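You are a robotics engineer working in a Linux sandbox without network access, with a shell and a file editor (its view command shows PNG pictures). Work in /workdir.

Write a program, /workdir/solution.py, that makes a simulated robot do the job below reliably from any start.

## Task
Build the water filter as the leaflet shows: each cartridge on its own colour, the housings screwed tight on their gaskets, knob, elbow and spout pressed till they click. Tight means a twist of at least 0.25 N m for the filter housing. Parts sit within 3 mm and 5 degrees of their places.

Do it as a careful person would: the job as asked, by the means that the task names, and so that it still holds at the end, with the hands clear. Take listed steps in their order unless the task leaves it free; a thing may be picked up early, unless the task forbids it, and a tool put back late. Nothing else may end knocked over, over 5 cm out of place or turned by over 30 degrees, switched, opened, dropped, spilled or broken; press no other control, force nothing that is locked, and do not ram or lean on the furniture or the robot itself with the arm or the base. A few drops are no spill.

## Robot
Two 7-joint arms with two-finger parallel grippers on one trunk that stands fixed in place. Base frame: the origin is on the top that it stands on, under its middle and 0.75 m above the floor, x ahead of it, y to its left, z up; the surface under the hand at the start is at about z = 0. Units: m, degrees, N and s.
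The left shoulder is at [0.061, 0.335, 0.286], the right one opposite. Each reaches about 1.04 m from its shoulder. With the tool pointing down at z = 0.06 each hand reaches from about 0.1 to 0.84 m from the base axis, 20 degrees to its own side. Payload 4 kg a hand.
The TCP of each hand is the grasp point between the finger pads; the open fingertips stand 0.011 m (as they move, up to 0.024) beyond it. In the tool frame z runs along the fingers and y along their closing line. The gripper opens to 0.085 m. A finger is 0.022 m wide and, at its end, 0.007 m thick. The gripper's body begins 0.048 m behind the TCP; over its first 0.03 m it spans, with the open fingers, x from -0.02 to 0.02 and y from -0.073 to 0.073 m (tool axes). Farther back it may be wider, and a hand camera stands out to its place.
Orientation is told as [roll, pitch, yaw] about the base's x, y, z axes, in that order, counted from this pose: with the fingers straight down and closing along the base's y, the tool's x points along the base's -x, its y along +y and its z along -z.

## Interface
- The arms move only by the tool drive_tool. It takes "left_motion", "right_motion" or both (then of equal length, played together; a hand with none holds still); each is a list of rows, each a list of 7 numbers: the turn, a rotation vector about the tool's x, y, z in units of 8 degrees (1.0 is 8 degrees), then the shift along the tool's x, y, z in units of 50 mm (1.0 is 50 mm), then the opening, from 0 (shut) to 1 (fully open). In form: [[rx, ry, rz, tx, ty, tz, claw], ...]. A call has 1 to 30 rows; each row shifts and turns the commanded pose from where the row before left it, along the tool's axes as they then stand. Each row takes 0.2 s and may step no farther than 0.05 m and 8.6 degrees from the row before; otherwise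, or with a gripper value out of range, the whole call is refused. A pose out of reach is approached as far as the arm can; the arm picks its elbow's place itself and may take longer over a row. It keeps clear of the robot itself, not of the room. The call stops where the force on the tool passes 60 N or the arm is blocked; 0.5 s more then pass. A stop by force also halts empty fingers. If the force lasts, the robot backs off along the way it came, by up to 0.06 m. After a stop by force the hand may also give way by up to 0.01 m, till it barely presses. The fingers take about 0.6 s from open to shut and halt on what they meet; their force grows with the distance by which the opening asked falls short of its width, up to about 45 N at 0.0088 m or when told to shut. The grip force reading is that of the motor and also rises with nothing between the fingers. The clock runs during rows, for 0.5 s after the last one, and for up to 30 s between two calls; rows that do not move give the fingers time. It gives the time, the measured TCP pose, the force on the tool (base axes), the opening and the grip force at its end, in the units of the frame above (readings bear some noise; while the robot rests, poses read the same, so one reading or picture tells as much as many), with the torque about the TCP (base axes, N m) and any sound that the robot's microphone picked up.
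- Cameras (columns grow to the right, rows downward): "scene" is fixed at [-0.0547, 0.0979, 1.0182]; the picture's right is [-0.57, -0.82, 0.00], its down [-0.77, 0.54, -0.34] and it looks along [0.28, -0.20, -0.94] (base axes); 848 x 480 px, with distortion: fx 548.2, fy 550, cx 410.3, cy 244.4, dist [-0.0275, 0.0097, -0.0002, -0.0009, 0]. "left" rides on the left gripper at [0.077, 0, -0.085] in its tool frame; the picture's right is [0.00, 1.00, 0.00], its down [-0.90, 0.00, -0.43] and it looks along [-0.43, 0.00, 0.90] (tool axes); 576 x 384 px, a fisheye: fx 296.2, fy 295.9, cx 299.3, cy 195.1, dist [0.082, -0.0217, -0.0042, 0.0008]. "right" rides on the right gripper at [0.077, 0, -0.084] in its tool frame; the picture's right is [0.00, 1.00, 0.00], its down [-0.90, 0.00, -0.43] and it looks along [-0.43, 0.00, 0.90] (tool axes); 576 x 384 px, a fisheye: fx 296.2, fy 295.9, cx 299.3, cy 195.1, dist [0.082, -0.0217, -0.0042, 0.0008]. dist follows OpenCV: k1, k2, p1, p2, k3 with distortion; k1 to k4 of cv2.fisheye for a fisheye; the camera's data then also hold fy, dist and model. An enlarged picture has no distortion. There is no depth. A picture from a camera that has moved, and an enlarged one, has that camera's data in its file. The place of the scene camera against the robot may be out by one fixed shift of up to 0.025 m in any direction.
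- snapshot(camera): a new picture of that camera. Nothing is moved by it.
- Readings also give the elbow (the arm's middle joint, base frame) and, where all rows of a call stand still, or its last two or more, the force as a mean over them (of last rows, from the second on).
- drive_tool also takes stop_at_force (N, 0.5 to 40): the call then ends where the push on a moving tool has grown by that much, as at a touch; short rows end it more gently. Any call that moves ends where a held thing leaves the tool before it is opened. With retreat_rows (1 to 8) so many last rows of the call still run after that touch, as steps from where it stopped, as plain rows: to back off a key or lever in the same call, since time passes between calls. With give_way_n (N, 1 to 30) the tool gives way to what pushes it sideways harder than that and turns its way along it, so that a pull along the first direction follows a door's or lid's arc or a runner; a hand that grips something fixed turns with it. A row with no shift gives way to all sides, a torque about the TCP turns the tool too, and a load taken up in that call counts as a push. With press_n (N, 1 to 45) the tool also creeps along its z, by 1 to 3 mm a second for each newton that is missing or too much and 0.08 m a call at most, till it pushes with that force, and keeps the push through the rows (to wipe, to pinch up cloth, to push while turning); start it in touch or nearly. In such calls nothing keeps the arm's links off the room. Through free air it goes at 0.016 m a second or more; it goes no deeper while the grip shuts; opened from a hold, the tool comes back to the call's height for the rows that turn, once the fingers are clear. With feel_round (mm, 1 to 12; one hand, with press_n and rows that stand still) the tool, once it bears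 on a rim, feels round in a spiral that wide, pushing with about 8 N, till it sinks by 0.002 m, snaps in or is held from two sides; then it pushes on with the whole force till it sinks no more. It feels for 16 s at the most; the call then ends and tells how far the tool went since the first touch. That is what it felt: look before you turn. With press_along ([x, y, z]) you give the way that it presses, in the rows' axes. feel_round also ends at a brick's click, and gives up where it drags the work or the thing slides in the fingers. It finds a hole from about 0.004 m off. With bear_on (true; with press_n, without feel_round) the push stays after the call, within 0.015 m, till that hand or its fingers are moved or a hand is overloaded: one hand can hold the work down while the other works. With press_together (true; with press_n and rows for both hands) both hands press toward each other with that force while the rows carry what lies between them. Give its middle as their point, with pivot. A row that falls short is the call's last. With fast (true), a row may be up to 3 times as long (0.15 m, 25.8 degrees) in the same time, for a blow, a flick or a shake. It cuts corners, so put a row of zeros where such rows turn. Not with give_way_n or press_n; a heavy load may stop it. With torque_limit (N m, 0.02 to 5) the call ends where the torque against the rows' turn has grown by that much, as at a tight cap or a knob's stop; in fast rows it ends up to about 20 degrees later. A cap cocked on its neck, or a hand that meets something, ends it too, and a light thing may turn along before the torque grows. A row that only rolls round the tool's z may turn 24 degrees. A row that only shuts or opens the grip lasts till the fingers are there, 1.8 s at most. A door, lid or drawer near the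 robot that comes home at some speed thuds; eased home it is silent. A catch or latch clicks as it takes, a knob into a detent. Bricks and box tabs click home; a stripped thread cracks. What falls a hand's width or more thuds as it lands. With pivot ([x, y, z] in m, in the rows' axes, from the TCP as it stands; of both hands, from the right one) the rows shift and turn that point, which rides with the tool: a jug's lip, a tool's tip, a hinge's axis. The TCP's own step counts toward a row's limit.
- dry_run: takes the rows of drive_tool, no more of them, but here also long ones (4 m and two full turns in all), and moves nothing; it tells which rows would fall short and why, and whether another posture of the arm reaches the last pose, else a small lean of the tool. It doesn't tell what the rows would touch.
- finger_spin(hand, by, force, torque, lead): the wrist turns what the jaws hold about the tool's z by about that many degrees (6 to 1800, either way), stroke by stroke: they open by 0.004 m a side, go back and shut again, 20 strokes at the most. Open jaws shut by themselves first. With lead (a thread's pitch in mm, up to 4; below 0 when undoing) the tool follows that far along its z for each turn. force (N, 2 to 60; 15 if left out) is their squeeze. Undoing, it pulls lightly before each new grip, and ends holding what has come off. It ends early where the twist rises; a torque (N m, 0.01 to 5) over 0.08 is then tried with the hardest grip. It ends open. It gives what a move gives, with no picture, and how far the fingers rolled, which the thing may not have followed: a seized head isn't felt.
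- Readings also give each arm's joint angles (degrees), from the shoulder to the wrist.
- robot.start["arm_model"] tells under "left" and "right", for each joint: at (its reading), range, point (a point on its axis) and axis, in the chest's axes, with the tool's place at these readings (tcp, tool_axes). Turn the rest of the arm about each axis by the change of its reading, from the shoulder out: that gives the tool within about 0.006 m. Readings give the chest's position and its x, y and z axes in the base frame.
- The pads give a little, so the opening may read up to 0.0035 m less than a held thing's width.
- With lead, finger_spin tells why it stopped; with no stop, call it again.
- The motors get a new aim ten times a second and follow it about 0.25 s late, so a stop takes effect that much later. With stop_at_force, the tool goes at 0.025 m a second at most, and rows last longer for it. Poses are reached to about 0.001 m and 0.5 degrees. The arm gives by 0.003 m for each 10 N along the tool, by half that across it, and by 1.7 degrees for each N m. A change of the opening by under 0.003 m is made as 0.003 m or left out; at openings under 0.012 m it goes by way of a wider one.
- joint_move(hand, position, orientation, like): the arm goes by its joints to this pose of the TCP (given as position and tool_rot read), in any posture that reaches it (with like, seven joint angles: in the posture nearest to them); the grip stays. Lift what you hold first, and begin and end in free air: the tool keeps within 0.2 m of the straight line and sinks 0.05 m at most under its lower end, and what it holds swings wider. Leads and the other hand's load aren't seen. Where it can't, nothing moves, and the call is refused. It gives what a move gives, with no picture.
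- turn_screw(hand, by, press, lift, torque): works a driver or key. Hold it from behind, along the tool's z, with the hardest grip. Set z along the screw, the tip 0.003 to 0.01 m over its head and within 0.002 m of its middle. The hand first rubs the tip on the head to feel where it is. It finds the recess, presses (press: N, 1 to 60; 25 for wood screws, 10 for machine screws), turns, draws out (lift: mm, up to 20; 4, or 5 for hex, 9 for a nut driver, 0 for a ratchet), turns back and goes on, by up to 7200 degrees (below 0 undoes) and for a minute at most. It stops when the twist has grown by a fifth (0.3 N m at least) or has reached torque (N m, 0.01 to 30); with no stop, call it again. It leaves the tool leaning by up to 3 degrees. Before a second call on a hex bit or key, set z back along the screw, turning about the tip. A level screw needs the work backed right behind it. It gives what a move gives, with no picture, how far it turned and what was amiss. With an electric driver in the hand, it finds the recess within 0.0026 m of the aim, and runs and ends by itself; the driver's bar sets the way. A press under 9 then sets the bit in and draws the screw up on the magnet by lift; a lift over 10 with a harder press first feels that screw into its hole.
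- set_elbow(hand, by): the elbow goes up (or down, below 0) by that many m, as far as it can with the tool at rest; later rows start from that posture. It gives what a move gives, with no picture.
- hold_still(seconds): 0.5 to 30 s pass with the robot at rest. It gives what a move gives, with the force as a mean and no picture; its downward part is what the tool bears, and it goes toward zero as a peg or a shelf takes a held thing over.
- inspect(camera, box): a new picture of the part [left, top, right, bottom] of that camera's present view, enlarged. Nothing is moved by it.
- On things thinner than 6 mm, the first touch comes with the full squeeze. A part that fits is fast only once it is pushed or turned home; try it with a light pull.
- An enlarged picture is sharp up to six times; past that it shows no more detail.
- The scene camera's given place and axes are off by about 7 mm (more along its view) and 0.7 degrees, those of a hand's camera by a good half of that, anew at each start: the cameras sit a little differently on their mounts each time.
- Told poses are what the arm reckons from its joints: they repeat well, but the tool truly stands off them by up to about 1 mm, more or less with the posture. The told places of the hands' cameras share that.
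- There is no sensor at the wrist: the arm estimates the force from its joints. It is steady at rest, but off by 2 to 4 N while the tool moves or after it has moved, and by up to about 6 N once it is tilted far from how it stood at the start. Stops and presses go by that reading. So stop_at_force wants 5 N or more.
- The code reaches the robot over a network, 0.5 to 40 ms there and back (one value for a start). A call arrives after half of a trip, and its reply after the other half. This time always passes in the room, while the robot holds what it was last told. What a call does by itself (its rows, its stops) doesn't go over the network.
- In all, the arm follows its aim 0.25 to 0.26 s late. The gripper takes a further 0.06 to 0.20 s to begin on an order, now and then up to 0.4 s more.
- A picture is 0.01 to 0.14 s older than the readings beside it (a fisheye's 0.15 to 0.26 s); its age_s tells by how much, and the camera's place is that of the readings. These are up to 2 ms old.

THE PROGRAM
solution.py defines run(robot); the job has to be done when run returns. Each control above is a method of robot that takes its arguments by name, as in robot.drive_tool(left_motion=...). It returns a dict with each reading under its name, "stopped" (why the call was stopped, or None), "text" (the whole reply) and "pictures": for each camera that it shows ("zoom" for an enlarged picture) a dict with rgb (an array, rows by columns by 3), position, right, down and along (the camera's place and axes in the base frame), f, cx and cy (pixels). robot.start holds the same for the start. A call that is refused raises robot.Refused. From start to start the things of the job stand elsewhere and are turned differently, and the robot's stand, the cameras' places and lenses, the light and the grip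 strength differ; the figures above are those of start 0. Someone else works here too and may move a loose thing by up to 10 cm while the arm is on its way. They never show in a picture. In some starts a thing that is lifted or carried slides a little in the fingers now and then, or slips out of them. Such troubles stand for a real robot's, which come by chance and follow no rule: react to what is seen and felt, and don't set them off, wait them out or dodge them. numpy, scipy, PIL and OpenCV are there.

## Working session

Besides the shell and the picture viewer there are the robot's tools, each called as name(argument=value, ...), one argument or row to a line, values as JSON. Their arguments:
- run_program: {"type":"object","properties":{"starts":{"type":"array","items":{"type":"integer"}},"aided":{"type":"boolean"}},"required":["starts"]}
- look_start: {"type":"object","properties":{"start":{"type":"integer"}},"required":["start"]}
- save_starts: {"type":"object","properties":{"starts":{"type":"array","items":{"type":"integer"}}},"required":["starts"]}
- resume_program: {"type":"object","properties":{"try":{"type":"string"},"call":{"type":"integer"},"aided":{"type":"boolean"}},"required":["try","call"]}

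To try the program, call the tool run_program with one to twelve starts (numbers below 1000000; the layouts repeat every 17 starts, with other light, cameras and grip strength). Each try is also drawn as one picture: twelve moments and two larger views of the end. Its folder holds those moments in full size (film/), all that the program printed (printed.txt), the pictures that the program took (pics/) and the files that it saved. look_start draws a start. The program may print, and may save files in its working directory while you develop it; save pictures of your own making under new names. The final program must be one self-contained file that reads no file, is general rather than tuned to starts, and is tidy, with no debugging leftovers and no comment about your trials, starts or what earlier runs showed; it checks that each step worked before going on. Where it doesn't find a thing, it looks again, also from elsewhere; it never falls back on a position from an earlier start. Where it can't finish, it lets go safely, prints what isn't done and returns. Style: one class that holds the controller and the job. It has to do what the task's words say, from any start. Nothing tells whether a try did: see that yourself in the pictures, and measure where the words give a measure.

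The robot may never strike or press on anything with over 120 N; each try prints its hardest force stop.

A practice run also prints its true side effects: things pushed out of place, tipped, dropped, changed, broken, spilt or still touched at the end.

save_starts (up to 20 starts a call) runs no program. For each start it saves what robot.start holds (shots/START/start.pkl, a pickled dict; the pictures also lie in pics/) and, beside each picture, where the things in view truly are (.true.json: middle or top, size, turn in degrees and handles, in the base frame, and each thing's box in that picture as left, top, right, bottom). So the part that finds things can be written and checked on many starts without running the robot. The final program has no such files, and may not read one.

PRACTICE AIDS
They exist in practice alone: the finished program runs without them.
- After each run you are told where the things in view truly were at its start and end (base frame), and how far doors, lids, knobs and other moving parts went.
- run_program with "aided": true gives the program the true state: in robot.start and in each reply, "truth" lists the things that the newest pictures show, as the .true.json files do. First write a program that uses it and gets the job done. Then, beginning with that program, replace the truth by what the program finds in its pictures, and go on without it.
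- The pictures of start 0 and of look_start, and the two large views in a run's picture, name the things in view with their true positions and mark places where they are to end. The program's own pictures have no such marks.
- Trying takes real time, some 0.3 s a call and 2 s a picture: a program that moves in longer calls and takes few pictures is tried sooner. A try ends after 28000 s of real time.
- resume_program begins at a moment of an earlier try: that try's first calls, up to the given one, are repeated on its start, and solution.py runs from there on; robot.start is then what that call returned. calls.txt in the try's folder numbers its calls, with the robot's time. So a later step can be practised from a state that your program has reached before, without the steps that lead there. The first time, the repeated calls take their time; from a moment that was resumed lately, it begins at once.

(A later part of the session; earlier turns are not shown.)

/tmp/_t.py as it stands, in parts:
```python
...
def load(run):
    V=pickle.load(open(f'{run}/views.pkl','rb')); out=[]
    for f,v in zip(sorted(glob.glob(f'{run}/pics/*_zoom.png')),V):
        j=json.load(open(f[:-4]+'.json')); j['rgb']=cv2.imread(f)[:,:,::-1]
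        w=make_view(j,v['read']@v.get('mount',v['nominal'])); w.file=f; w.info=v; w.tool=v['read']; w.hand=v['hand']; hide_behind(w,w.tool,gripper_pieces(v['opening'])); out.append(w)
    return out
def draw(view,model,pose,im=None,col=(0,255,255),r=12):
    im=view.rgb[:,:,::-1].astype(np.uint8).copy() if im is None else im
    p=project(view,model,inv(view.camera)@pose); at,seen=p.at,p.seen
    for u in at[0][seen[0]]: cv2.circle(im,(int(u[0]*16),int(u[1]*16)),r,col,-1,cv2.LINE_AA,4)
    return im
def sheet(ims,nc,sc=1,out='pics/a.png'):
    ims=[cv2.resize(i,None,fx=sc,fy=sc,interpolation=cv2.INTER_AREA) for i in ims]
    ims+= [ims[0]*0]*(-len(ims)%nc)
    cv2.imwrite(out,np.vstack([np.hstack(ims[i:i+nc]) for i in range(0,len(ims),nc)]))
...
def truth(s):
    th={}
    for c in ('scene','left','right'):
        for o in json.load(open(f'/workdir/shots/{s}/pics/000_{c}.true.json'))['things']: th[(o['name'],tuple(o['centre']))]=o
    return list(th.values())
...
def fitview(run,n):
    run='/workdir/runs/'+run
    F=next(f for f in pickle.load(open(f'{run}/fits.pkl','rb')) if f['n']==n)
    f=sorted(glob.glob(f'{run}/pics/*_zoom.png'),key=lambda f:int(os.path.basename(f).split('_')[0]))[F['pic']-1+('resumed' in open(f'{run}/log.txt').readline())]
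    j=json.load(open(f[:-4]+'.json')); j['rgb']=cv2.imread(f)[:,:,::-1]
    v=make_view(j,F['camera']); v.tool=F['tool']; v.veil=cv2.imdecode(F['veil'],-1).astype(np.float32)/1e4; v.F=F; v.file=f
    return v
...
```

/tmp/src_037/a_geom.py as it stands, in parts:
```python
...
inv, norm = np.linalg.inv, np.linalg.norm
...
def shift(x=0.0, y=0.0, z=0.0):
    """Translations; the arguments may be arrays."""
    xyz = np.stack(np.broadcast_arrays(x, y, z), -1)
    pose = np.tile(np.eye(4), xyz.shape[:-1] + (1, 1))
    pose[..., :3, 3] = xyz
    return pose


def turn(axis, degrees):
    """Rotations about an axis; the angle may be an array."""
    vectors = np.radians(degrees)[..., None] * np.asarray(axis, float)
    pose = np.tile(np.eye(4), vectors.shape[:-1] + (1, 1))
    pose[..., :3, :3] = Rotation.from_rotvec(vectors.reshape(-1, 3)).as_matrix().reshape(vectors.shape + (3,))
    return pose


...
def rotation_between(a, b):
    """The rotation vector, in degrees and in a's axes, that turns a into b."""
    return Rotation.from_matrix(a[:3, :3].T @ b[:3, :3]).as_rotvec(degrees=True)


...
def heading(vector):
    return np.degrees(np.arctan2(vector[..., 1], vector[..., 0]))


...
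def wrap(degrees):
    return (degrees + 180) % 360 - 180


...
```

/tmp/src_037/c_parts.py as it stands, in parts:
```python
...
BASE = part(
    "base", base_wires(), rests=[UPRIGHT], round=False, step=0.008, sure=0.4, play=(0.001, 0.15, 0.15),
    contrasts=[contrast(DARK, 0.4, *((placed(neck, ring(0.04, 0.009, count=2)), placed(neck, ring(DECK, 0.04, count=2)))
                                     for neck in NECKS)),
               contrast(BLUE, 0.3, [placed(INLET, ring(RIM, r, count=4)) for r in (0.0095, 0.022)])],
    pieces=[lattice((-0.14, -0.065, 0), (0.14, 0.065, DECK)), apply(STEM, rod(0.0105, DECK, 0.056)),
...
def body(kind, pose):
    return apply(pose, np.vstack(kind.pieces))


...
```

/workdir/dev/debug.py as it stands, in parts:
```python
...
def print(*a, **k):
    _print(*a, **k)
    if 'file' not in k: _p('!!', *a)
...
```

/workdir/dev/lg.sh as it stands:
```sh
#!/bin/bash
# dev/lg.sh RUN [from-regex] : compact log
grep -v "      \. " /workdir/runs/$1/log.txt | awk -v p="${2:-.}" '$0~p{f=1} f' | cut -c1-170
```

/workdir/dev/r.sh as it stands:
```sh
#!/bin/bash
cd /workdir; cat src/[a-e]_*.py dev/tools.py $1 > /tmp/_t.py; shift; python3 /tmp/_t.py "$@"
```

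```bash
cd /workdir; dev/lg.sh 037_start95 | head -40; dev/lg.sh 037_start87 | awk '$1>=400' | head -90
```

```text
  11.2   find_base
  45.6 calibrated left (0.1 3.4 6.1|-0.4 0.1 0.4) base (381.0 -163.0 0.1|-0.0 -0.0 -93.6) [[0.67, -0.83, 1.13], [0.2, -0.29, 0.96], [-0.28, -0.74, 1.14]]
  54.6   find_base
  63.6    follow base #1 0.70 True d (-1.3 0.0 0.0|-0.0 0.0 0.6)
  85.4 calibrated right (5.5 -0.9 6.2|0.2 -0.2 0.6) base (380.2 -162.7 -0.2|-0.0 -0.1 -93.6) [[0.65, -0.63, 1.09], [0.19, -0.21, 0.98], [-0.3, -0.73, 1.15]]
  85.4 INSTALL elbow
  93.1   found housing [ 0.2527 -0.3686  0.0536] lean 0 0.56  pic 11
  93.1   found housing [ 0.169  -0.604   0.0305] lean 90 0.37  pic 11
  93.1   found housing [ 0.244  -0.4757  0.0325] lean 90 0.35  pic 11
  93.1   found knob [ 0.3552 -0.3647  0.0137] lean 0 0.73  pic 11
  93.1   found elbow [ 0.3549 -0.4385  0.0228] lean 0 0.75  pic 11
  93.1   found spout [ 0.355  -0.5353  0.0725] lean 2 0.53  pic 11
 117.0   found gasket [0.3479 0.2386 0.0112] lean 0 0.72  pic 13
 117.0   found gasket [0.3478 0.1543 0.0115] lean 0 0.65  pic 13
 117.0   found gasket [0.3477 0.07   0.0123] lean 0 0.64  pic 13
 117.0   found cartridge [0.247  0.2394 0.0427] lean 0 0.70 [ 0.1242 -0.1651  1.1418] pic 13
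 117.0   found cartridge [0.2469 0.1546 0.0442] lean 0 0.65 [ 0.6393 -1.0171  1.4123] pic 13
 117.0   found cartridge [0.247  0.0699 0.045 ] lean 0 0.59 [-0.612  -0.7557  1.462 ] pic 13
 117.0   plan elbow right cost 1.7 tilt 29 w 0.035 [ 0.3549 -0.4385  0.0228] lean 0 
 131.4    follow elbow #2 0.68 True d (0.7 -0.1 0.0|0.2 0.0 -0.9)
 135.8    follow elbow #3 0.60 True d (0.1 -0.0 -0.0|0.0 0.1 0.8)
 139.4   draw_out
 143.6    follow holder #4 0.49 True d (-0.8 0.5 -0.0|0.0 -0.1 -0.0)
 143.6   insert
 150.2    forget elbow [ 0.437  -0.0569  0.1028]
 151.7 !! elbow: it slipped out of the fingers
 151.7   find_base
 164.8    follow base #5 0.71 True d (1.1 -0.6 0.0|0.0 0.0 0.1)
 168.6   found elbow [ 0.4834 -0.1256  0.0168] lean 90 0.43  pic 18
 186.7    locate #6 0.53 True [ 0.4835 -0.1261  0.009 ] lean 86 d (0.1 -0.5 -7.8|-5.8 -1.2 -0.1)
 210.6    bare spots [[0.17, -0.24, 0.0], [0.47, -0.52, 0.0], [0.44, -0.62, 0.0], [0.5, 0.19, 0.0], [0.26, -0.05, 0.0]]
 210.6 !! elbow: there is no way to bring it to its seat
 210.6   find_base
 228.0    follow base #7 0.71 True d (-0.3 0.2 0.1|0.0 0.0 0.0)
 249.4    bare spots [[0.16, -0.24, 0.0], [0.47, -0.5, 0.0], [0.44, -0.62, 0.0], [0.5, 0.19, 0.0], [0.26, -0.05, 0.0]]
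 249.4 !! elbow: there is no way to bring it to its seat
 249.4   find_base
 266.2    follow base #8 0.72 True d (0.2 -0.2 0.0|0.0 0.0 -0.1)
 287.6    bare spots [[0.17, -0.24, 0.0], [0.47, -0.52, 0.0], [0.5, 0.19, 0.0], [0.26, -0.05, 0.0]]
 287.6 !! elbow: there is no way to bring it to its seat
 401.9    follow gasket #42 0.56 True d (-0.2 0.0 0.0|0.2 -0.1 -0.0)
 406.8   insert
 411.6    forget gasket [ 0.3315 -0.1214  0.2477]
 413.5 !! gasket: it slipped out of the fingers
 413.5   find_base
 420.7    follow base #43 0.68 True d (0.4 0.2 0.0|0.0 -0.0 0.1)
 449.6    forget housing [ 0.2264 -0.5951  0.0309]
 497.5   found housing [ 0.2345 -0.5651  0.0316] lean 90 0.41  pic 56
 511.3    locate #44 0.50 True [ 0.2339 -0.5644  0.031 ] lean 90 d (-0.6 0.6 -0.6|0.1 0.2 0.0)
 725.7 !! gasket: not found: gasket
 725.7   find_base
 738.7    follow base #45 0.66 True d (-0.3 -0.3 0.0|0.0 -0.0 -0.0)
 846.4   found gasket [ 0.2864 -0.1071  0.0435] lean 0 0.23  pic 102
 857.8    locate #46 0.33 True [ 0.2822 -0.1027  0.0354] lean 11 d (-4.2 4.5 -8.1|10.2 -4.0 1.1)
 857.8   plan gasket left cost 6.7 tilt 10 w 0.006 [ 0.2822 -0.1027  0.0354] lean 10 
 870.8    follow gasket #47 0.34 True d (-5.6 1.9 -1.9|-8.8 0.7 -0.0)
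 876.2 !! gasket: the left hand met something
 876.2   find_base
 888.0    follow base #48 0.70 True d (0.2 0.2 0.0|0.0 -0.0 -0.0)
 930.9    bare spots [[0.45, -0.53, 0.0], [0.44, 0.27, 0.0], [0.49, 0.18, 0.0], [0.5, -0.62, 0.0]]
 930.9   plan gasket left cost 30.2 tilt 3 w 0.006 [ 0.2766 -0.1008  0.0336] lean 3 
 943.6    follow gasket #49 0.37 True d (-0.5 -0.0 -1.9|-1.1 2.9 -0.0)
 947.3 !! gasket: the left hand met something
 947.3   find_base
 955.8    follow base #50 0.71 True d (-0.3 -0.3 -0.0|-0.0 -0.0 0.0)
1009.0    bare spots [[0.45, -0.53, 0.0], [0.42, 0.29, 0.0], [0.5, -0.62, 0.0], [0.14, -0.12, 0.0]]
1009.0   plan gasket left cost 30.1 tilt 0 w 0.006 [ 0.2761 -0.1008  0.0317] lean 0 
1016.4    follow gasket #51 0.34 True d (-0.0 -0.4 1.7|-0.0 0.1 -0.0)
1021.7 !! gasket: the left hand met something
1021.7   find_base
1028.7    follow base #52 0.71 True d (0.2 0.2 -0.0|0.0 -0.0 0.0)
1098.2    bare spots [[0.45, -0.53, 0.0], [0.45, 0.21, 0.0], [0.5, -0.62, 0.0]]
1098.2   plan gasket left cost 30.1 tilt 0 w 0.006 [ 0.2761 -0.1012  0.0334] lean 0 
1110.2    follow gasket #53 0.35 True d (0.1 0.0 0.6|-0.2 -1.6 0.0)
1113.9 !! gasket: the left hand met something
1113.9   find_base
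1120.0    follow base #54 0.72 True d (0.1 -0.4 0.0|-0.0 -0.0 0.0)
1163.1    bare spots [[0.45, -0.53, 0.0], [0.45, 0.24, 0.0], [0.37, 0.3, 0.0], [0.5, -0.62, 0.0]]
1163.1   plan gasket left cost 30.1 tilt 1 w 0.006 [ 0.2762 -0.1012  0.034 ] lean 1 
1176.6    follow gasket #55 0.38 True d (-0.1 -0.3 0.1|0.1 1.5 -0.0)
1182.0 !! gasket: the left hand met something
1182.0   find_base
1189.9    follow base #56 0.71 True d (-0.0 0.6 0.0|0.0 -0.0 -0.1)
1242.9    bare spots [[0.45, -0.53, 0.0], [0.5, -0.62, 0.0], [0.44, 0.26, 0.0], [0.14, -0.13, 0.0]]
1242.9   plan gasket left cost 30.0 tilt 0 w 0.006 [ 0.276  -0.1015  0.0341] lean 0 
1249.4    follow gasket #57 0.37 True d (0.3 0.5 -0.1|0.7 0.6 0.0)
1253.3 !! gasket: the left hand met something
1253.3   find_base
1259.7    follow base #58 0.71 True d (-0.2 0.3 0.0|0.0 -0.0 0.0)
1303.2    bare spots [[0.45, -0.53, 0.0], [0.45, 0.2, 0.0], [0.41, 0.3, 0.0], [0.5, -0.62, 0.0]]
1303.2   plan gasket left cost 30.0 tilt 0 w 0.006 [ 0.2763 -0.101   0.034 ] lean 0 
1316.4    follow gasket #59 0.34 True d (0.2 0.1 -0.0|-0.2 -0.1 -0.0)
1321.7 !! gasket: the left hand met something
1321.7   find_base
1327.7    follow base #60 0.71 True d (-0.1 -0.7 -0.0|-0.0 -0.0 -0.0)
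1380.3    bare spots [[0.45, -0.53, 0.0], [0.45, 0.25, 0.0], [0.5, -0.62, 0.0], [0.14, -0.13, 0.0]]
1380.3   plan gasket left cost 30.1 tilt 0 w 0.006 [ 0.2765 -0.1009  0.0339] lean 0 
1387.2    follow gasket #61 0.35 True d (0.2 0.1 0.2|-0.1 0.1 0.0)
1390.3 !! gasket: the left hand met something
1390.3   find_base
1397.2    follow base #62 0.71 True d (-0.0 0.2 0.0|0.0 -0.0 0.0)
1466.5    bare spots [[0.45, -0.53, 0.0], [0.42, 0.29, 0.0], [0.5, -0.62, 0.0]]
1466.5   plan gasket left cost 30.1 tilt 0 w 0.006 [ 0.2767 -0.1008  0.0341] lean 0 
1477.9    follow gasket #63 0.37 True d (0.2 -0.2 0.1|-0.1 -0.3 -0.0)
1481.8 !! gasket: the left hand met something
1481.8   find_base
1489.7    follow base #64 0.72 True d (-0.2 0.6 0.0|0.0 -0.0 0.1)
1532.8    bare spots [[0.45, -0.53, 0.0], [0.45, 0.24, 0.0], [0.37, 0.3, 0.0], [0.5, -0.62, 0.0]]
1532.8   plan gasket left cost 30.2 tilt 0 w 0.006 [ 0.277  -0.101   0.0342] lean 0 
1547.2    follow gasket #65 0.34 True d (-0.9 -0.7 -0.2|0.2 0.6 0.0)
1551.0 !! gasket: the left hand met something
1551.0   find_base
1559.8    follow base #66 0.72 True d (0.1 -0.6 -0.0|0.0 -0.0 -0.0)
1603.9    bare spots [[0.45, -0.53, 0.0], [0.46, 0.22, 0.0], [0.4, 0.3, 0.0], [0.5, -0.62, 0.0]]
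1603.9   plan gasket left cost 30.4 tilt 0 w 0.006 [ 0.2761 -0.1017  0.034 ] lean 0 
1618.4    follow gasket #67 0.32 True d (0.9 0.3 -0.2|-0.5 -0.3 0.0)
1623.0 !! gasket: the left hand met something
1623.0   find_base
1633.1    follow base #68 0.73 True d (0.2 -0.1 0.0|0.0 -0.0 0.0)
1676.4    bare spots [[0.45, -0.53, 0.0], [0.45, 0.24, 0.0], [0.37, 0.3, 0.0], [0.5, -0.62, 0.0]]
1676.4   plan gasket left cost 33.1 tilt 0 w 0.006 [ 0.2769 -0.1014  0.0338] lean 0 
1689.7    follow gasket #69 0.37 True d (-0.7 0.2 0.2|1.0 -0.7 -0.0)
1693.3 !! gasket: the left hand met something
1693.3   find_base
1699.2    follow base #70 0.72 True d (-0.1 0.5 0.0|0.0 -0.0 -0.0)
1742.7    bare spots [[0.45, -0.53, 0.0], [0.44, 0.27, 0.0], [0.49, 0.18, 0.0], [0.5, -0.62, 0.0]]
1742.7   plan gasket left cost 32.3 tilt 0 w 0.006 [ 0.2763 -0.1011  0.034 ] lean 0 
1759.4    follow gasket #71 0.37 True d (0.8 -0.6 -0.1|-0.5 0.6 0.0)
1764.5 !! gasket: the left hand met something
1764.5 !! Stopped, as the gasket couldn't be fitted. Not done: gasket, cartridge, cartridge, cartridge, housing, housing, housing, spout
```

```bash
cd /workdir; free -m; cat /sys/fs/cgroup/memory.max /sys/fs/cgroup/memory.peak /sys/fs/cgroup/memory.events 2>/dev/null; nproc; ls -la --time-style=full-iso runs/037_start86 runs/037_start86/pics | tail -50 | cut -c24-; cat runs/037_start86/log.txt | grep -v "      \. " | cut -c1-150; for r in runs/037_*; do stat -c '%w %y %n' $r/log.txt | cut -c12-19,47-55,72-; done; df -h /workdir /tmp
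```

```text
               total        used        free      shared  buff/cache   available
Mem:            3987         293        3776          13          81        3693
Swap:              0           0           0
2

nt    4096 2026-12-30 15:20:29.549774908 +0000 .
nt    4096 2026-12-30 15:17:12.165765472 +0000 ..
nt     966 1970-01-01 00:00:00.000000000 +0000 calls.txt
nt    4096 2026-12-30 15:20:28.973774881 +0000 film
nt 1616598 1970-01-01 00:00:00.000000000 +0000 film.png
nt  113961 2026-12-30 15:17:39.387706046 +0000 fit001.jpg
nt    2987 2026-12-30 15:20:09.445773947 +0000 log.txt
nt    4096 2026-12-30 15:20:10.875624160 +0000 pics
nt       0 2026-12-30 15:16:30.657763488 +0000 printed.txt
nt   95935 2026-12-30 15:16:30.348829520 +0000 solution.py



t   4096 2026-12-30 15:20:10.875624160 +0000 .
t   4096 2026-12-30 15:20:29.549774908 +0000 ..
t    270 1970-01-01 00:00:00.000000000 +0000 000_left.json
t 275920 1970-01-01 00:00:00.000000000 +0000 000_left.png
t    268 1970-01-01 00:00:00.000000000 +0000 000_right.json
t 341363 1970-01-01 00:00:00.000000000 +0000 000_right.png
t    278 1970-01-01 00:00:00.000000000 +0000 000_scene.json
t 541022 1970-01-01 00:00:00.000000000 +0000 000_scene.png
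t    194 1970-01-01 00:00:00.000000000 +0000 005_zoom.json
t 395895 1970-01-01 00:00:00.000000000 +0000 005_zoom.png
t    195 1970-01-01 00:00:00.000000000 +0000 007_zoom.json
t 313600 1970-01-01 00:00:00.000000000 +0000 007_zoom.png
t    201 1970-01-01 00:00:00.000000000 +0000 012_zoom.json
t 410416 1970-01-01 00:00:00.000000000 +0000 012_zoom.png
t    203 1970-01-01 00:00:00.000000000 +0000 017_zoom.json
t 397386 1970-01-01 00:00:00.000000000 +0000 017_zoom.png
t    198 1970-01-01 00:00:00.000000000 +0000 023_zoom.json
t 372398 1970-01-01 00:00:00.000000000 +0000 023_zoom.png
t    201 1970-01-01 00:00:00.000000000 +0000 028_zoom.json
t 513503 1970-01-01 00:00:00.000000000 +0000 028_zoom.png
t    200 1970-01-01 00:00:00.000000000 +0000 031_zoom.json
t 459162 1970-01-01 00:00:00.000000000 +0000 031_zoom.png
t    201 1970-01-01 00:00:00.000000000 +0000 036_zoom.json
t 516742 1970-01-01 00:00:00.000000000 +0000 036_zoom.png
t    200 1970-01-01 00:00:00.000000000 +0000 040_zoom.json
t 512363 1970-01-01 00:00:00.000000000 +0000 040_zoom.png
t    201 1970-01-01 00:00:00.000000000 +0000 046_zoom.json
t 495121 1970-01-01 00:00:00.000000000 +0000 046_zoom.png
t    198 1970-01-01 00:00:00.000000000 +0000 050_zoom.json
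t 518730 1970-01-01 00:00:00.000000000 +0000 050_zoom.png
t    201 1970-01-01 00:00:00.000000000 +0000 054_zoom.json
t 493468 1970-01-01 00:00:00.000000000 +0000 054_zoom.png
t    199 1970-01-01 00:00:00.000000000 +0000 059_zoom.json
t 385570 1970-01-01 00:00:00.000000000 +0000 059_zoom.png
t    199 1970-01-01 00:00:00.000000000 +0000 064_zoom.json
t 479156 1970-01-01 00:00:00.000000000 +0000 064_zoom.png
  11.1   find_base
  43.6 calibrated left (1.4 -2.8 -0.1|-0.3 -0.3 0.1) base (296.1 -207.8 -1.0|0.0 0.0 -160.1) [[0.62, -0.82, 1.07], [0.13, -0.25, 0.97], [-0.36, -0.7, 
  53.6   find_base
  62.2    follow base #1 0.73 True d (2.4 1.9 0.5|0.1 -0.2 -0.3)
  84.0 calibrated right (-0.0 -4.5 0.0|-0.4 0.2 -0.2) base (296.6 -207.8 -0.7|0.1 0.0 -160.3) [[0.57, -0.5, 1.13], [0.18, -0.14, 0.97], [-0.33, -0.67,
  84.0 INSTALL elbow
  91.7   found housing [ 0.2022 -0.419   0.0519] lean 0 0.55  pic 11
  91.7   found knob [ 0.3047 -0.415   0.0127] lean 0 0.81  pic 11
  91.7   found elbow [ 0.3051 -0.4885  0.0223] lean 0 0.68  pic 11
  91.7   found spout [ 0.3046 -0.5859  0.072 ] lean 3 0.31  pic 11
 122.4   found gasket [0.2875 0.1202 0.0116] lean 0 0.76  pic 13
 122.4   found gasket [0.289  0.2043 0.0119] lean 0 0.71  pic 13
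 122.4   found gasket [0.2862 0.0361 0.0121] lean 0 0.70  pic 13
 122.4   found cartridge [0.1856 0.0373 0.0439] lean 0 0.74 [-0.8473 -0.6313  1.4365] pic 13
 122.4   found cartridge [0.1868 0.1217 0.0445] lean 0 0.70 [ 0.5687 -0.9681  1.4257] pic 13
 122.4   found cartridge [0.188  0.2065 0.0432] lean 0 0.67 [ 0.0351 -0.055   1.208 ] pic 13
15:16:29 15:52:06 runs/037_start85/log.txt
15:16:31 15:20:09 runs/037_start86/log.txt
15:16:31 15:51:57 runs/037_start87/log.txt
15:16:31 15:51:38 runs/037_start88/log.txt
15:16:50 15:55:16 runs/037_start89/log.txt
15:16:49 15:55:27 runs/037_start90/log.txt
15:16:50 15:54:24 runs/037_start91/log.txt
15:17:13 15:54:31 runs/037_start92/log.txt
15:16:51 15:58:39 runs/037_start93/log.txt
15:17:14 15:56:02 runs/037_start94/log.txt
15:17:13 15:35:00 runs/037_start95/log.txt
15:17:13 15:56:09 runs/037_start96/log.txt
Filesystem      Size  Used Avail Use% Mounted on
/dev/vda        252G  5.4G   76G   7% /
/dev/vda        252G  5.4G   76G   7% /
```

View /workdir/runs/037_start86/pics/064_zoom.png

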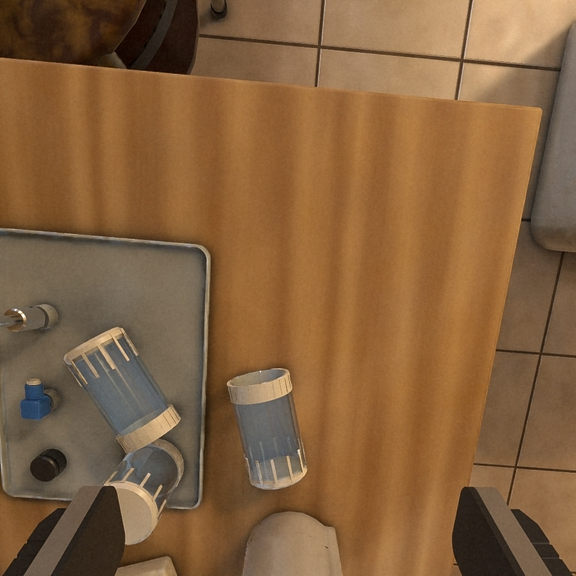

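```bash
cd /workdir; for r in runs/02[3-9]* runs/03*; do grep -H -B7 "slipped out" $r/log.txt | grep -B2 "forget" | cut -d/ -f2- | sed 's/log.txt.//' | cut -c1-260; done
```

```text
023_start38/ 438.7       . settled (0.3 0.1 0.4|-0.1 0.2 -0.1)
023_start38/ 440.1       . d r 4 [463.7, -241.1, 28.2] F [-3.7, 0.2, -0.3] T 0.18 w 0.0024 q [4, -97] 8 row 4 (right hand): the held thing left the tool; the commanded pose is now the measured one
023_start38/ 440.1    forget gasket [ 0.483  -0.2406  0.0069]
032_start74/ 359.3   insert
032_start74/ 360.6       . d l 3 [283.2, 83.6, 119.6] F [1.6, 0.3, -0.2] T -0.07 w 0.0032 q [-2, -29] row 3 (left hand): the held thing left the tool; the commanded pose is now the measured one
032_start74/ 360.6    forget gasket [0.292  0.1073 0.0972]
033_start72/ 722.0   insert
033_start72/ 724.9       . d r 8 [148.4, -556.4, 260.0] F [0.0, -1.8, -3.9] T 0.15 w 0.0 q [3, -15] row 8 (right hand): the held thing left the tool; the commanded pose is now the measured one heard: thud
033_start72/ 724.9    forget housing [ 0.1597 -0.5159  0.251 ]
033_start77/ 522.8   insert
033_start77/ 524.3       . d r 3 [200.3, 118.1, 159.8] F [0.7, -1.3, 1.1] T -0.04 w 0.0 q [-1, -13] row 3 (right hand): the held thing left the tool; the commanded pose is now the measured one
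033_start77/ 524.3    forget cartridge [0.2003 0.1181 0.1271]
036_start76/1080.5   insert
036_start76/1082.5       . d r 9 [440.5, -573.3, 198.4] F [0.5, 1.5, -0.9] T -0.18 w 0.0108 q [-1, -96] row 6 (right hand): the held thing left the tool; the commanded pose is now the measured one
036_start76/1082.5    forget housing [ 0.4405 -0.5716  0.1873]
037_start87/ 348.7   insert
037_start87/ 350.4       . d l 3 [313.5, 169.2, 120.1] F [3.2, 0.7, -2.9] T 0.2 w 0.0041 q [1, -71] row 3 (left hand): the held thing left the tool; the commanded pose is now the measured one
037_start87/ 350.4    forget gasket [0.2973 0.1883 0.0975]
--
037_start87/ 409.2       . d l 8 [288.4, 186.6, 260.3] F [1.2, 0.0, -2.5] T 0.14 w 0.0064 q [-2, 95] 
037_start87/ 411.6       . j l 0 [314.1, -106.6, 272.6] F [-2.1, -1.6, -1.5] T 0.06 w 0.0041 q [-3, 71] stopped (left hand): the held thing left the tool; the commanded pose is now the measured one heard: thud stopped (left hand): the held thing left the tool;
037_start87/ 411.6    forget gasket [ 0.3315 -0.1214  0.2477]
037_start93/ 339.5       . d l 3 [298.6, 165.9, 36.0] F [-0.1, 0.4, 7.5] T 0.09 w 0.0065 q [1, -64] 
037_start93/ 341.3       . d l 7 [298.4, 165.8, 64.2] F [0.0, -1.7, 1.4] T -0.02 w 0.0021 q [2, -64] 20 row 7 (left hand): the held thing left the tool; the commanded pose is now the measured one
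037_start93/ 341.3    forget gasket [0.2856 0.1875 0.0417]
--
037_start93/ 392.3       . d l 3 [300.1, 163.8, 120.5] F [0.1, -0.2, 0.6] T 0.05 w 0.0065 q [2, -63] 
037_start93/ 394.4       . j l 0 [327.4, 106.7, 123.8] F [0.5, 0.4, 0.4] T 0.11 w 0.0029 q [2, -43] stopped (left hand): the held thing left the tool; the commanded pose is now the measured one stopped (left hand): the held thing left the tool; the commanded p
037_start93/ 394.4    forget gasket [0.3248 0.1318 0.1014]
--
037_start93/ 435.4       . d l 3 [291.1, 138.0, 140.4] F [0.3, -1.4, 1.1] T 0.09 w 0.0061 q [2, 58] 
037_start93/ 437.3       . j l 0 [335.6, 1.1, 143.8] F [-0.7, -1.6, 1.1] T 0.12 w 0.004 q [0, 57] stopped (left hand): the held thing left the tool; the commanded pose is now the measured one stopped (left hand): the held thing left the tool; the commanded pos
037_start93/ 437.3    forget gasket [ 0.3565 -0.0022  0.1175]
037_start95/ 149.1       . j r 0 [437.7, -47.5, 200.1] F [-0.7, -0.4, -0.8] T 0.02 w 0.0347 q [-1, 35] 
037_start95/ 150.2       . d r 4 [437.4, -48.6, 130.7] F [-0.9, -0.6, 0.6] T 0.17 w 0.0 q [-1, 32] row 4 (right hand): the held thing left the tool; the commanded pose is now the measured one
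037_start95/ 150.2    forget elbow [ 0.437  -0.0569  0.1028]
```

```bash
cd /workdir; cat > /tmp/t4.py <<'E'
for s in range(17):
    T=truth(s); b=[o for o in T if o['name'].endswith('base')][0]; L=[o for o in T if 'leaflet' in o['name']]
    P=shift(*b['centre'][:2])@turn(Z,b['yaw']); 
    if s==0: print(L, [o['name'] for o in T])
    print(s,'base maxx %.3f y %.3f'%(body(BASE,P)[:,0].max(),P[1,3]), [(o['centre'],o['yaw'],o.get('size')) for o in L])
E
dev/r.sh /tmp/t4.py; for s in 85 88 94 91 93; do dev/lg.sh 037_start$s "INSTALL spout" | grep -v "base\|holder\|INSTALL\|insert\|draw"; done
```

```text
[{'name': 'water filter leaflet', 'centre': [0.608, -0.053, 0.133], 'size': [0.42, 0.193, 0.265], 'yaw': -87.0, 'tilt': 0, 'foot_top_z': [0.0, 0.265], 'box': [311, 202, 600, 414]}] ['water filter base', 'housing gasket', 'sediment cartridge', 'housing gasket', 'carbon cartridge', 'housing gasket', 'mineral cartridge', 'filter housing', 'filter housing', 'filter housing', 'swivel spout', 'inlet elbow', 'tap knob', 'water filter leaflet', 'filter housing tray', 'filter cartridge tray']
0 base maxx 0.486 y -0.084 [([0.608, -0.053, 0.133], -87.0, [0.42, 0.193, 0.265])]
1 base maxx 0.450 y -0.208 [([0.576, -0.212, 0.133], -88.0, [0.42, 0.193, 0.265])]
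2 base maxx 0.376 y -0.193 [([0.527, -0.114, 0.133], -100.0, [0.42, 0.193, 0.265])]
3 base maxx 0.520 y -0.139 [([0.633, -0.132, 0.133], -90.0, [0.42, 0.193, 0.265])]
4 base maxx 0.479 y -0.200 [([0.614, -0.178, 0.133], -86.0, [0.42, 0.193, 0.265])]
5 base maxx 0.511 y -0.124 [([0.636, -0.131, 0.133], -90.0, [0.42, 0.193, 0.265])]
6 base maxx 0.420 y -0.184 [([0.559, -0.231, 0.133], -95.0, [0.42, 0.193, 0.265])]
7 base maxx 0.451 y -0.154 [([0.609, -0.178, 0.133], -90.0, [0.42, 0.193, 0.265])]
8 base maxx 0.381 y -0.192 [([0.519, -0.128, 0.133], -91.0, [0.42, 0.193, 0.265])]
9 base maxx 0.455 y -0.112 [([0.583, -0.084, 0.133], -91.0, [0.42, 0.193, 0.265])]
10 base maxx 0.456 y -0.163 [([0.615, -0.141, 0.133], -94.0, [0.42, 0.193, 0.265])]
11 base maxx 0.452 y -0.188 [([0.577, -0.237, 0.133], -88.0, [0.42, 0.193, 0.265])]
12 base maxx 0.506 y -0.203 [([0.633, -0.178, 0.133], -89.0, [0.42, 0.193, 0.265])]
13 base maxx 0.490 y -0.138 [([0.621, -0.168, 0.133], -91.0, [0.42, 0.193, 0.265])]
14 base maxx 0.443 y -0.211 [([0.574, -0.179, 0.133], -89.0, [0.42, 0.193, 0.265])]
15 base maxx 0.386 y -0.196 [([0.532, -0.139, 0.133], -88.0, [0.42, 0.193, 0.265])]
16 base maxx 0.481 y -0.104 [([0.607, -0.167, 0.133], -87.0, [0.42, 0.193, 0.265])]
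1074.7   plan spout right cost 1.0 tilt 6 w 0.009 [ 0.354  -0.4353  0.0723] lean 2 
1089.1    follow spout #102 0.26 True d (3.4 -1.2 0.0|-0.0 0.2 3.7)
1095.8    follow spout #103 0.40 True d (0.5 0.3 -0.1|-0.1 0.5 0.6)
1119.6    load #105 0.29 True d (-0.4 0.1 -0.0|-0.4 -0.2 -0.1)
1125.6    load #107 0.29 True d (0.3 -0.1 -0.1|0.1 0.3 -0.0)
1139.5    press clicked
1145.7    examine #110 0.35 (-0.9 0.7 29.6|0.5 0.4 -2.2) lean 0.6 True
1154.3 END cpu 96
1099.9   plan spout right cost 1.7 tilt 18 w 0.009 [ 0.3547 -0.5356  0.0723] lean 2 
1108.0    follow spout #106 0.39 True d (0.9 -0.6 0.0|0.1 -0.1 1.9)
1114.9    follow spout #107 0.35 True d (0.1 -0.3 0.0|0.0 -0.0 0.1)
1139.0    load #109 0.40 True d (0.3 0.4 -0.2|0.0 0.3 0.4)
1143.3    load #111 0.32 True d (0.4 -0.1 -0.3|0.1 0.4 -0.1)
1159.6    press clicked
1165.6    examine #114 0.31 (0.2 -1.0 31.0|-0.8 0.2 2.5) lean 0.8 True
1174.5 END cpu 109
1238.6   plan spout right cost 1.4 tilt 3 w 0.009 [ 0.3046 -0.4861  0.0722] lean 2 
1248.9    follow spout #115 0.40 True d (0.4 0.1 0.0|-0.0 -0.3 1.3)
1255.5    follow spout #116 0.41 True d (0.5 -0.3 0.1|0.0 0.1 0.5)
1273.2    load #118 0.35 True d (0.4 -0.1 -0.1|-0.1 0.3 0.0)
1277.8    load #120 0.32 True d (0.2 -0.3 -0.2|0.2 0.3 -0.1)
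1291.4    press clicked
1297.2    examine #123 0.36 (-0.4 -0.1 30.3|-0.2 0.5 1.0) lean 0.5 True
1307.0 END cpu 121
1175.7   plan spout right cost 4.3 tilt 36 w 0.009 [ 0.4687 -0.4289  0.072 ] lean 2 
1186.3    follow spout #115 0.00 False d (0.0 0.0 0.0|0.0 0.0 0.0)
1186.3    forget spout [ 0.4687 -0.4289  0.072 ]
1186.3 !! spout: the spout isn't where it was
1216.2   found spout [ 0.2842 -0.6164  0.0724] lean 2 0.35  pic 96
1237.5    locate #117 0.44 True [ 0.2841 -0.6164  0.0725] lean 3 d (-0.1 0.0 0.1|0.0 -0.4 0.2)
1237.5   plan spout right cost 3.9 tilt 3 w 0.009 [ 0.2841 -0.6164  0.0725] lean 3 
1249.6    follow spout #118 0.43 True d (0.2 -0.3 0.2|0.0 -0.3 0.6)
1256.9    follow spout #119 0.39 True d (-0.1 0.0 0.1|-0.0 0.1 0.0)
1270.2    load #121 0.34 True d (0.3 0.2 0.1|0.0 0.2 0.1)
1276.0    load #123 0.30 True d (0.3 0.1 -0.0|-0.1 0.3 0.0)
1286.9    press clicked
1292.9    examine #126 0.38 (-0.5 -0.1 30.4|-0.1 0.2 -0.7) lean 0.2 True
1303.2 END cpu 144
1375.6   plan spout right cost 4.8 tilt 36 w 0.009 [ 0.307  -0.5804  0.0722] lean 2 
1387.6    follow spout #125 0.50 True d (0.2 0.4 0.0|0.1 0.1 -0.3)
1394.6    follow spout #126 0.43 True d (0.3 -0.1 0.3|-0.0 0.1 0.1)
1412.1    load #128 0.34 True d (0.5 -0.8 -0.5|0.2 0.5 -0.1)
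1416.6    load #130 0.40 True d (-0.0 -0.2 0.1|0.0 -0.1 -0.0)
1427.3    press clicked
1433.2    examine #133 0.41 (-1.0 -0.1 30.2|-0.1 0.8 -0.1) lean 0.8 True
1438.6 END cpu 156
```

View /workdir/runs/037_start95/film.png

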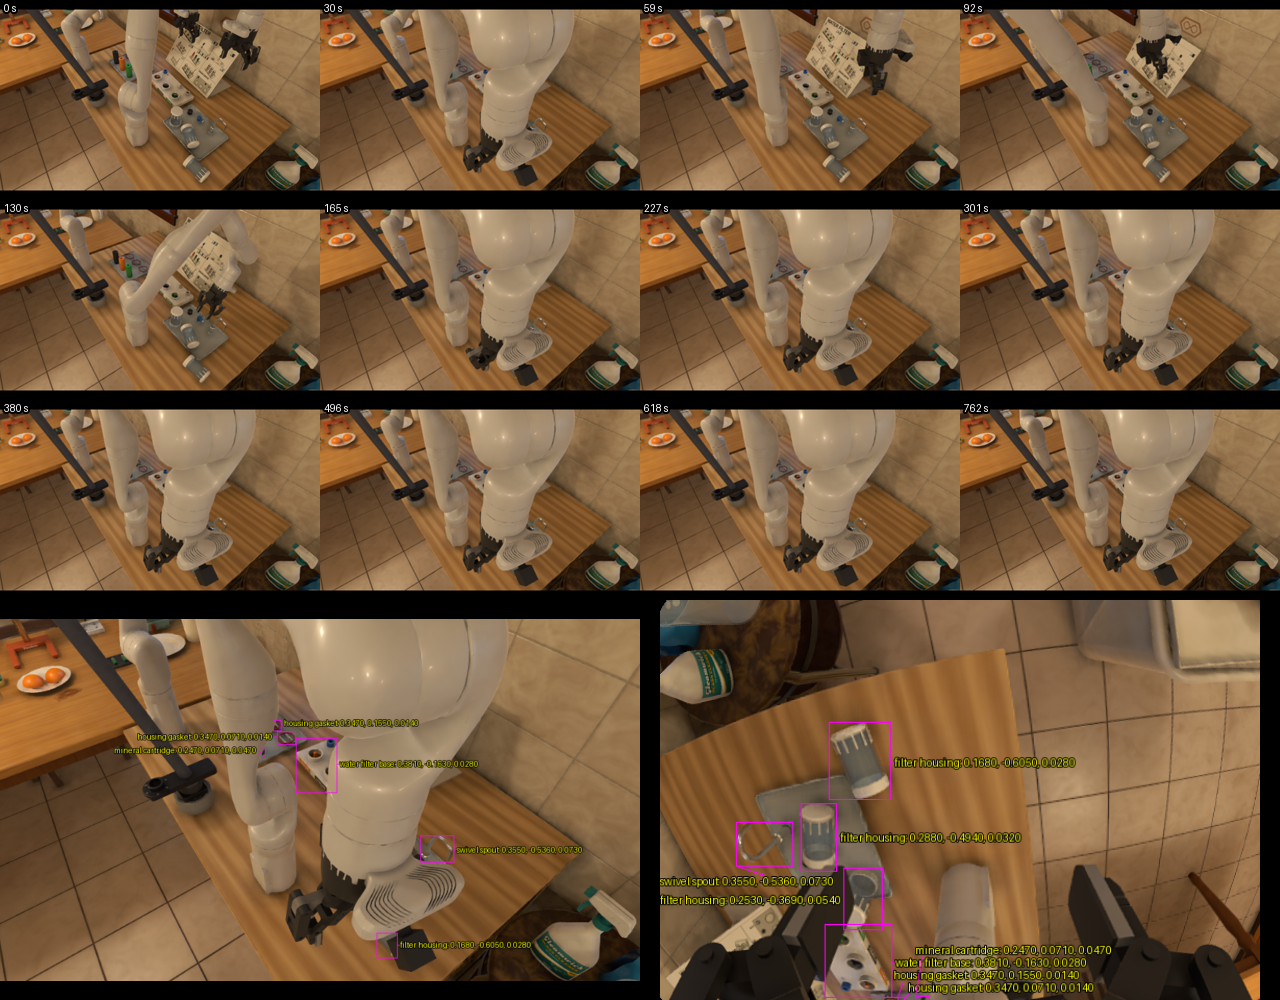

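```bash
cd /workdir; cat > /tmp/t5.py <<'E'
fin={85:-4,88:-3,89:1,90:-1,91:-2,92:0,93:1,94:-3,96:1}
ims=[]
for s,e in fin.items():
    F=pickle.load(open(f'/workdir/runs/037_start{s}/fits.pkl','rb'))
    y0=[o for o in truth(s%17) if 'spout' in o['name']][0]['yaw']
    S=[f for f in F if f['name']=='spout' and f['score']>0]
    out=[]
    for f in S:
        held=norm(f['camera'][:3,3])<.13
        out.append(('H' if held else 'w')+'%d %.1f'%(f['n'], wrap(heading(f['pose'][:3,0])-y0) if not held else rotation_between(S[-1]['pose'],f['pose'])[2]))
    print(s,'final',e,'y0',y0,out)
    if s in (85,88,94):
        for f in S[:4]:
            v=fitview(f'037_start{s}',f['n']); ims.append(draw(v,f['model'],f['pose']))
sheet(ims,4,.8)
E
dev/r.sh /tmp/t5.py
```

```text
85 final -4 y0 -180.0 ['w102 2.9', 'w103 3.5', 'H105 -0.0', 'H107 0.0']
88 final -3 y0 -180.0 ['w106 2.6', 'w107 2.7', 'H109 -0.1', 'H111 0.0']
89 final 1 y0 -180.0 ['w93 -0.1', 'w107 0.3', 'w108 0.6', 'H110 0.1', 'H112 0.0']
90 final -1 y0 -176.0 ['w113 0.7', 'w114 1.0', 'H116 -0.2', 'H118 0.0']
91 final -2 y0 180.0 ['w117 -7.2', 'w118 -6.6', 'w119 -6.6', 'H121 0.0', 'H123 0.0']
92 final 0 y0 179.0 ['w110 1.3', 'w111 1.3', 'H113 0.3', 'H115 0.0']
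93 final 1 y0 -179.0 ['w125 -1.4', 'w126 -1.3', 'H128 0.0', 'H130 0.0']
94 final -3 y0 -180.0 ['w115 2.0', 'w116 2.5', 'H118 -0.1', 'H120 0.0']
96 final 1 y0 -180.0 ['w114 0.6', 'w115 -0.5', 'H117 0.1', 'H119 0.0']
```

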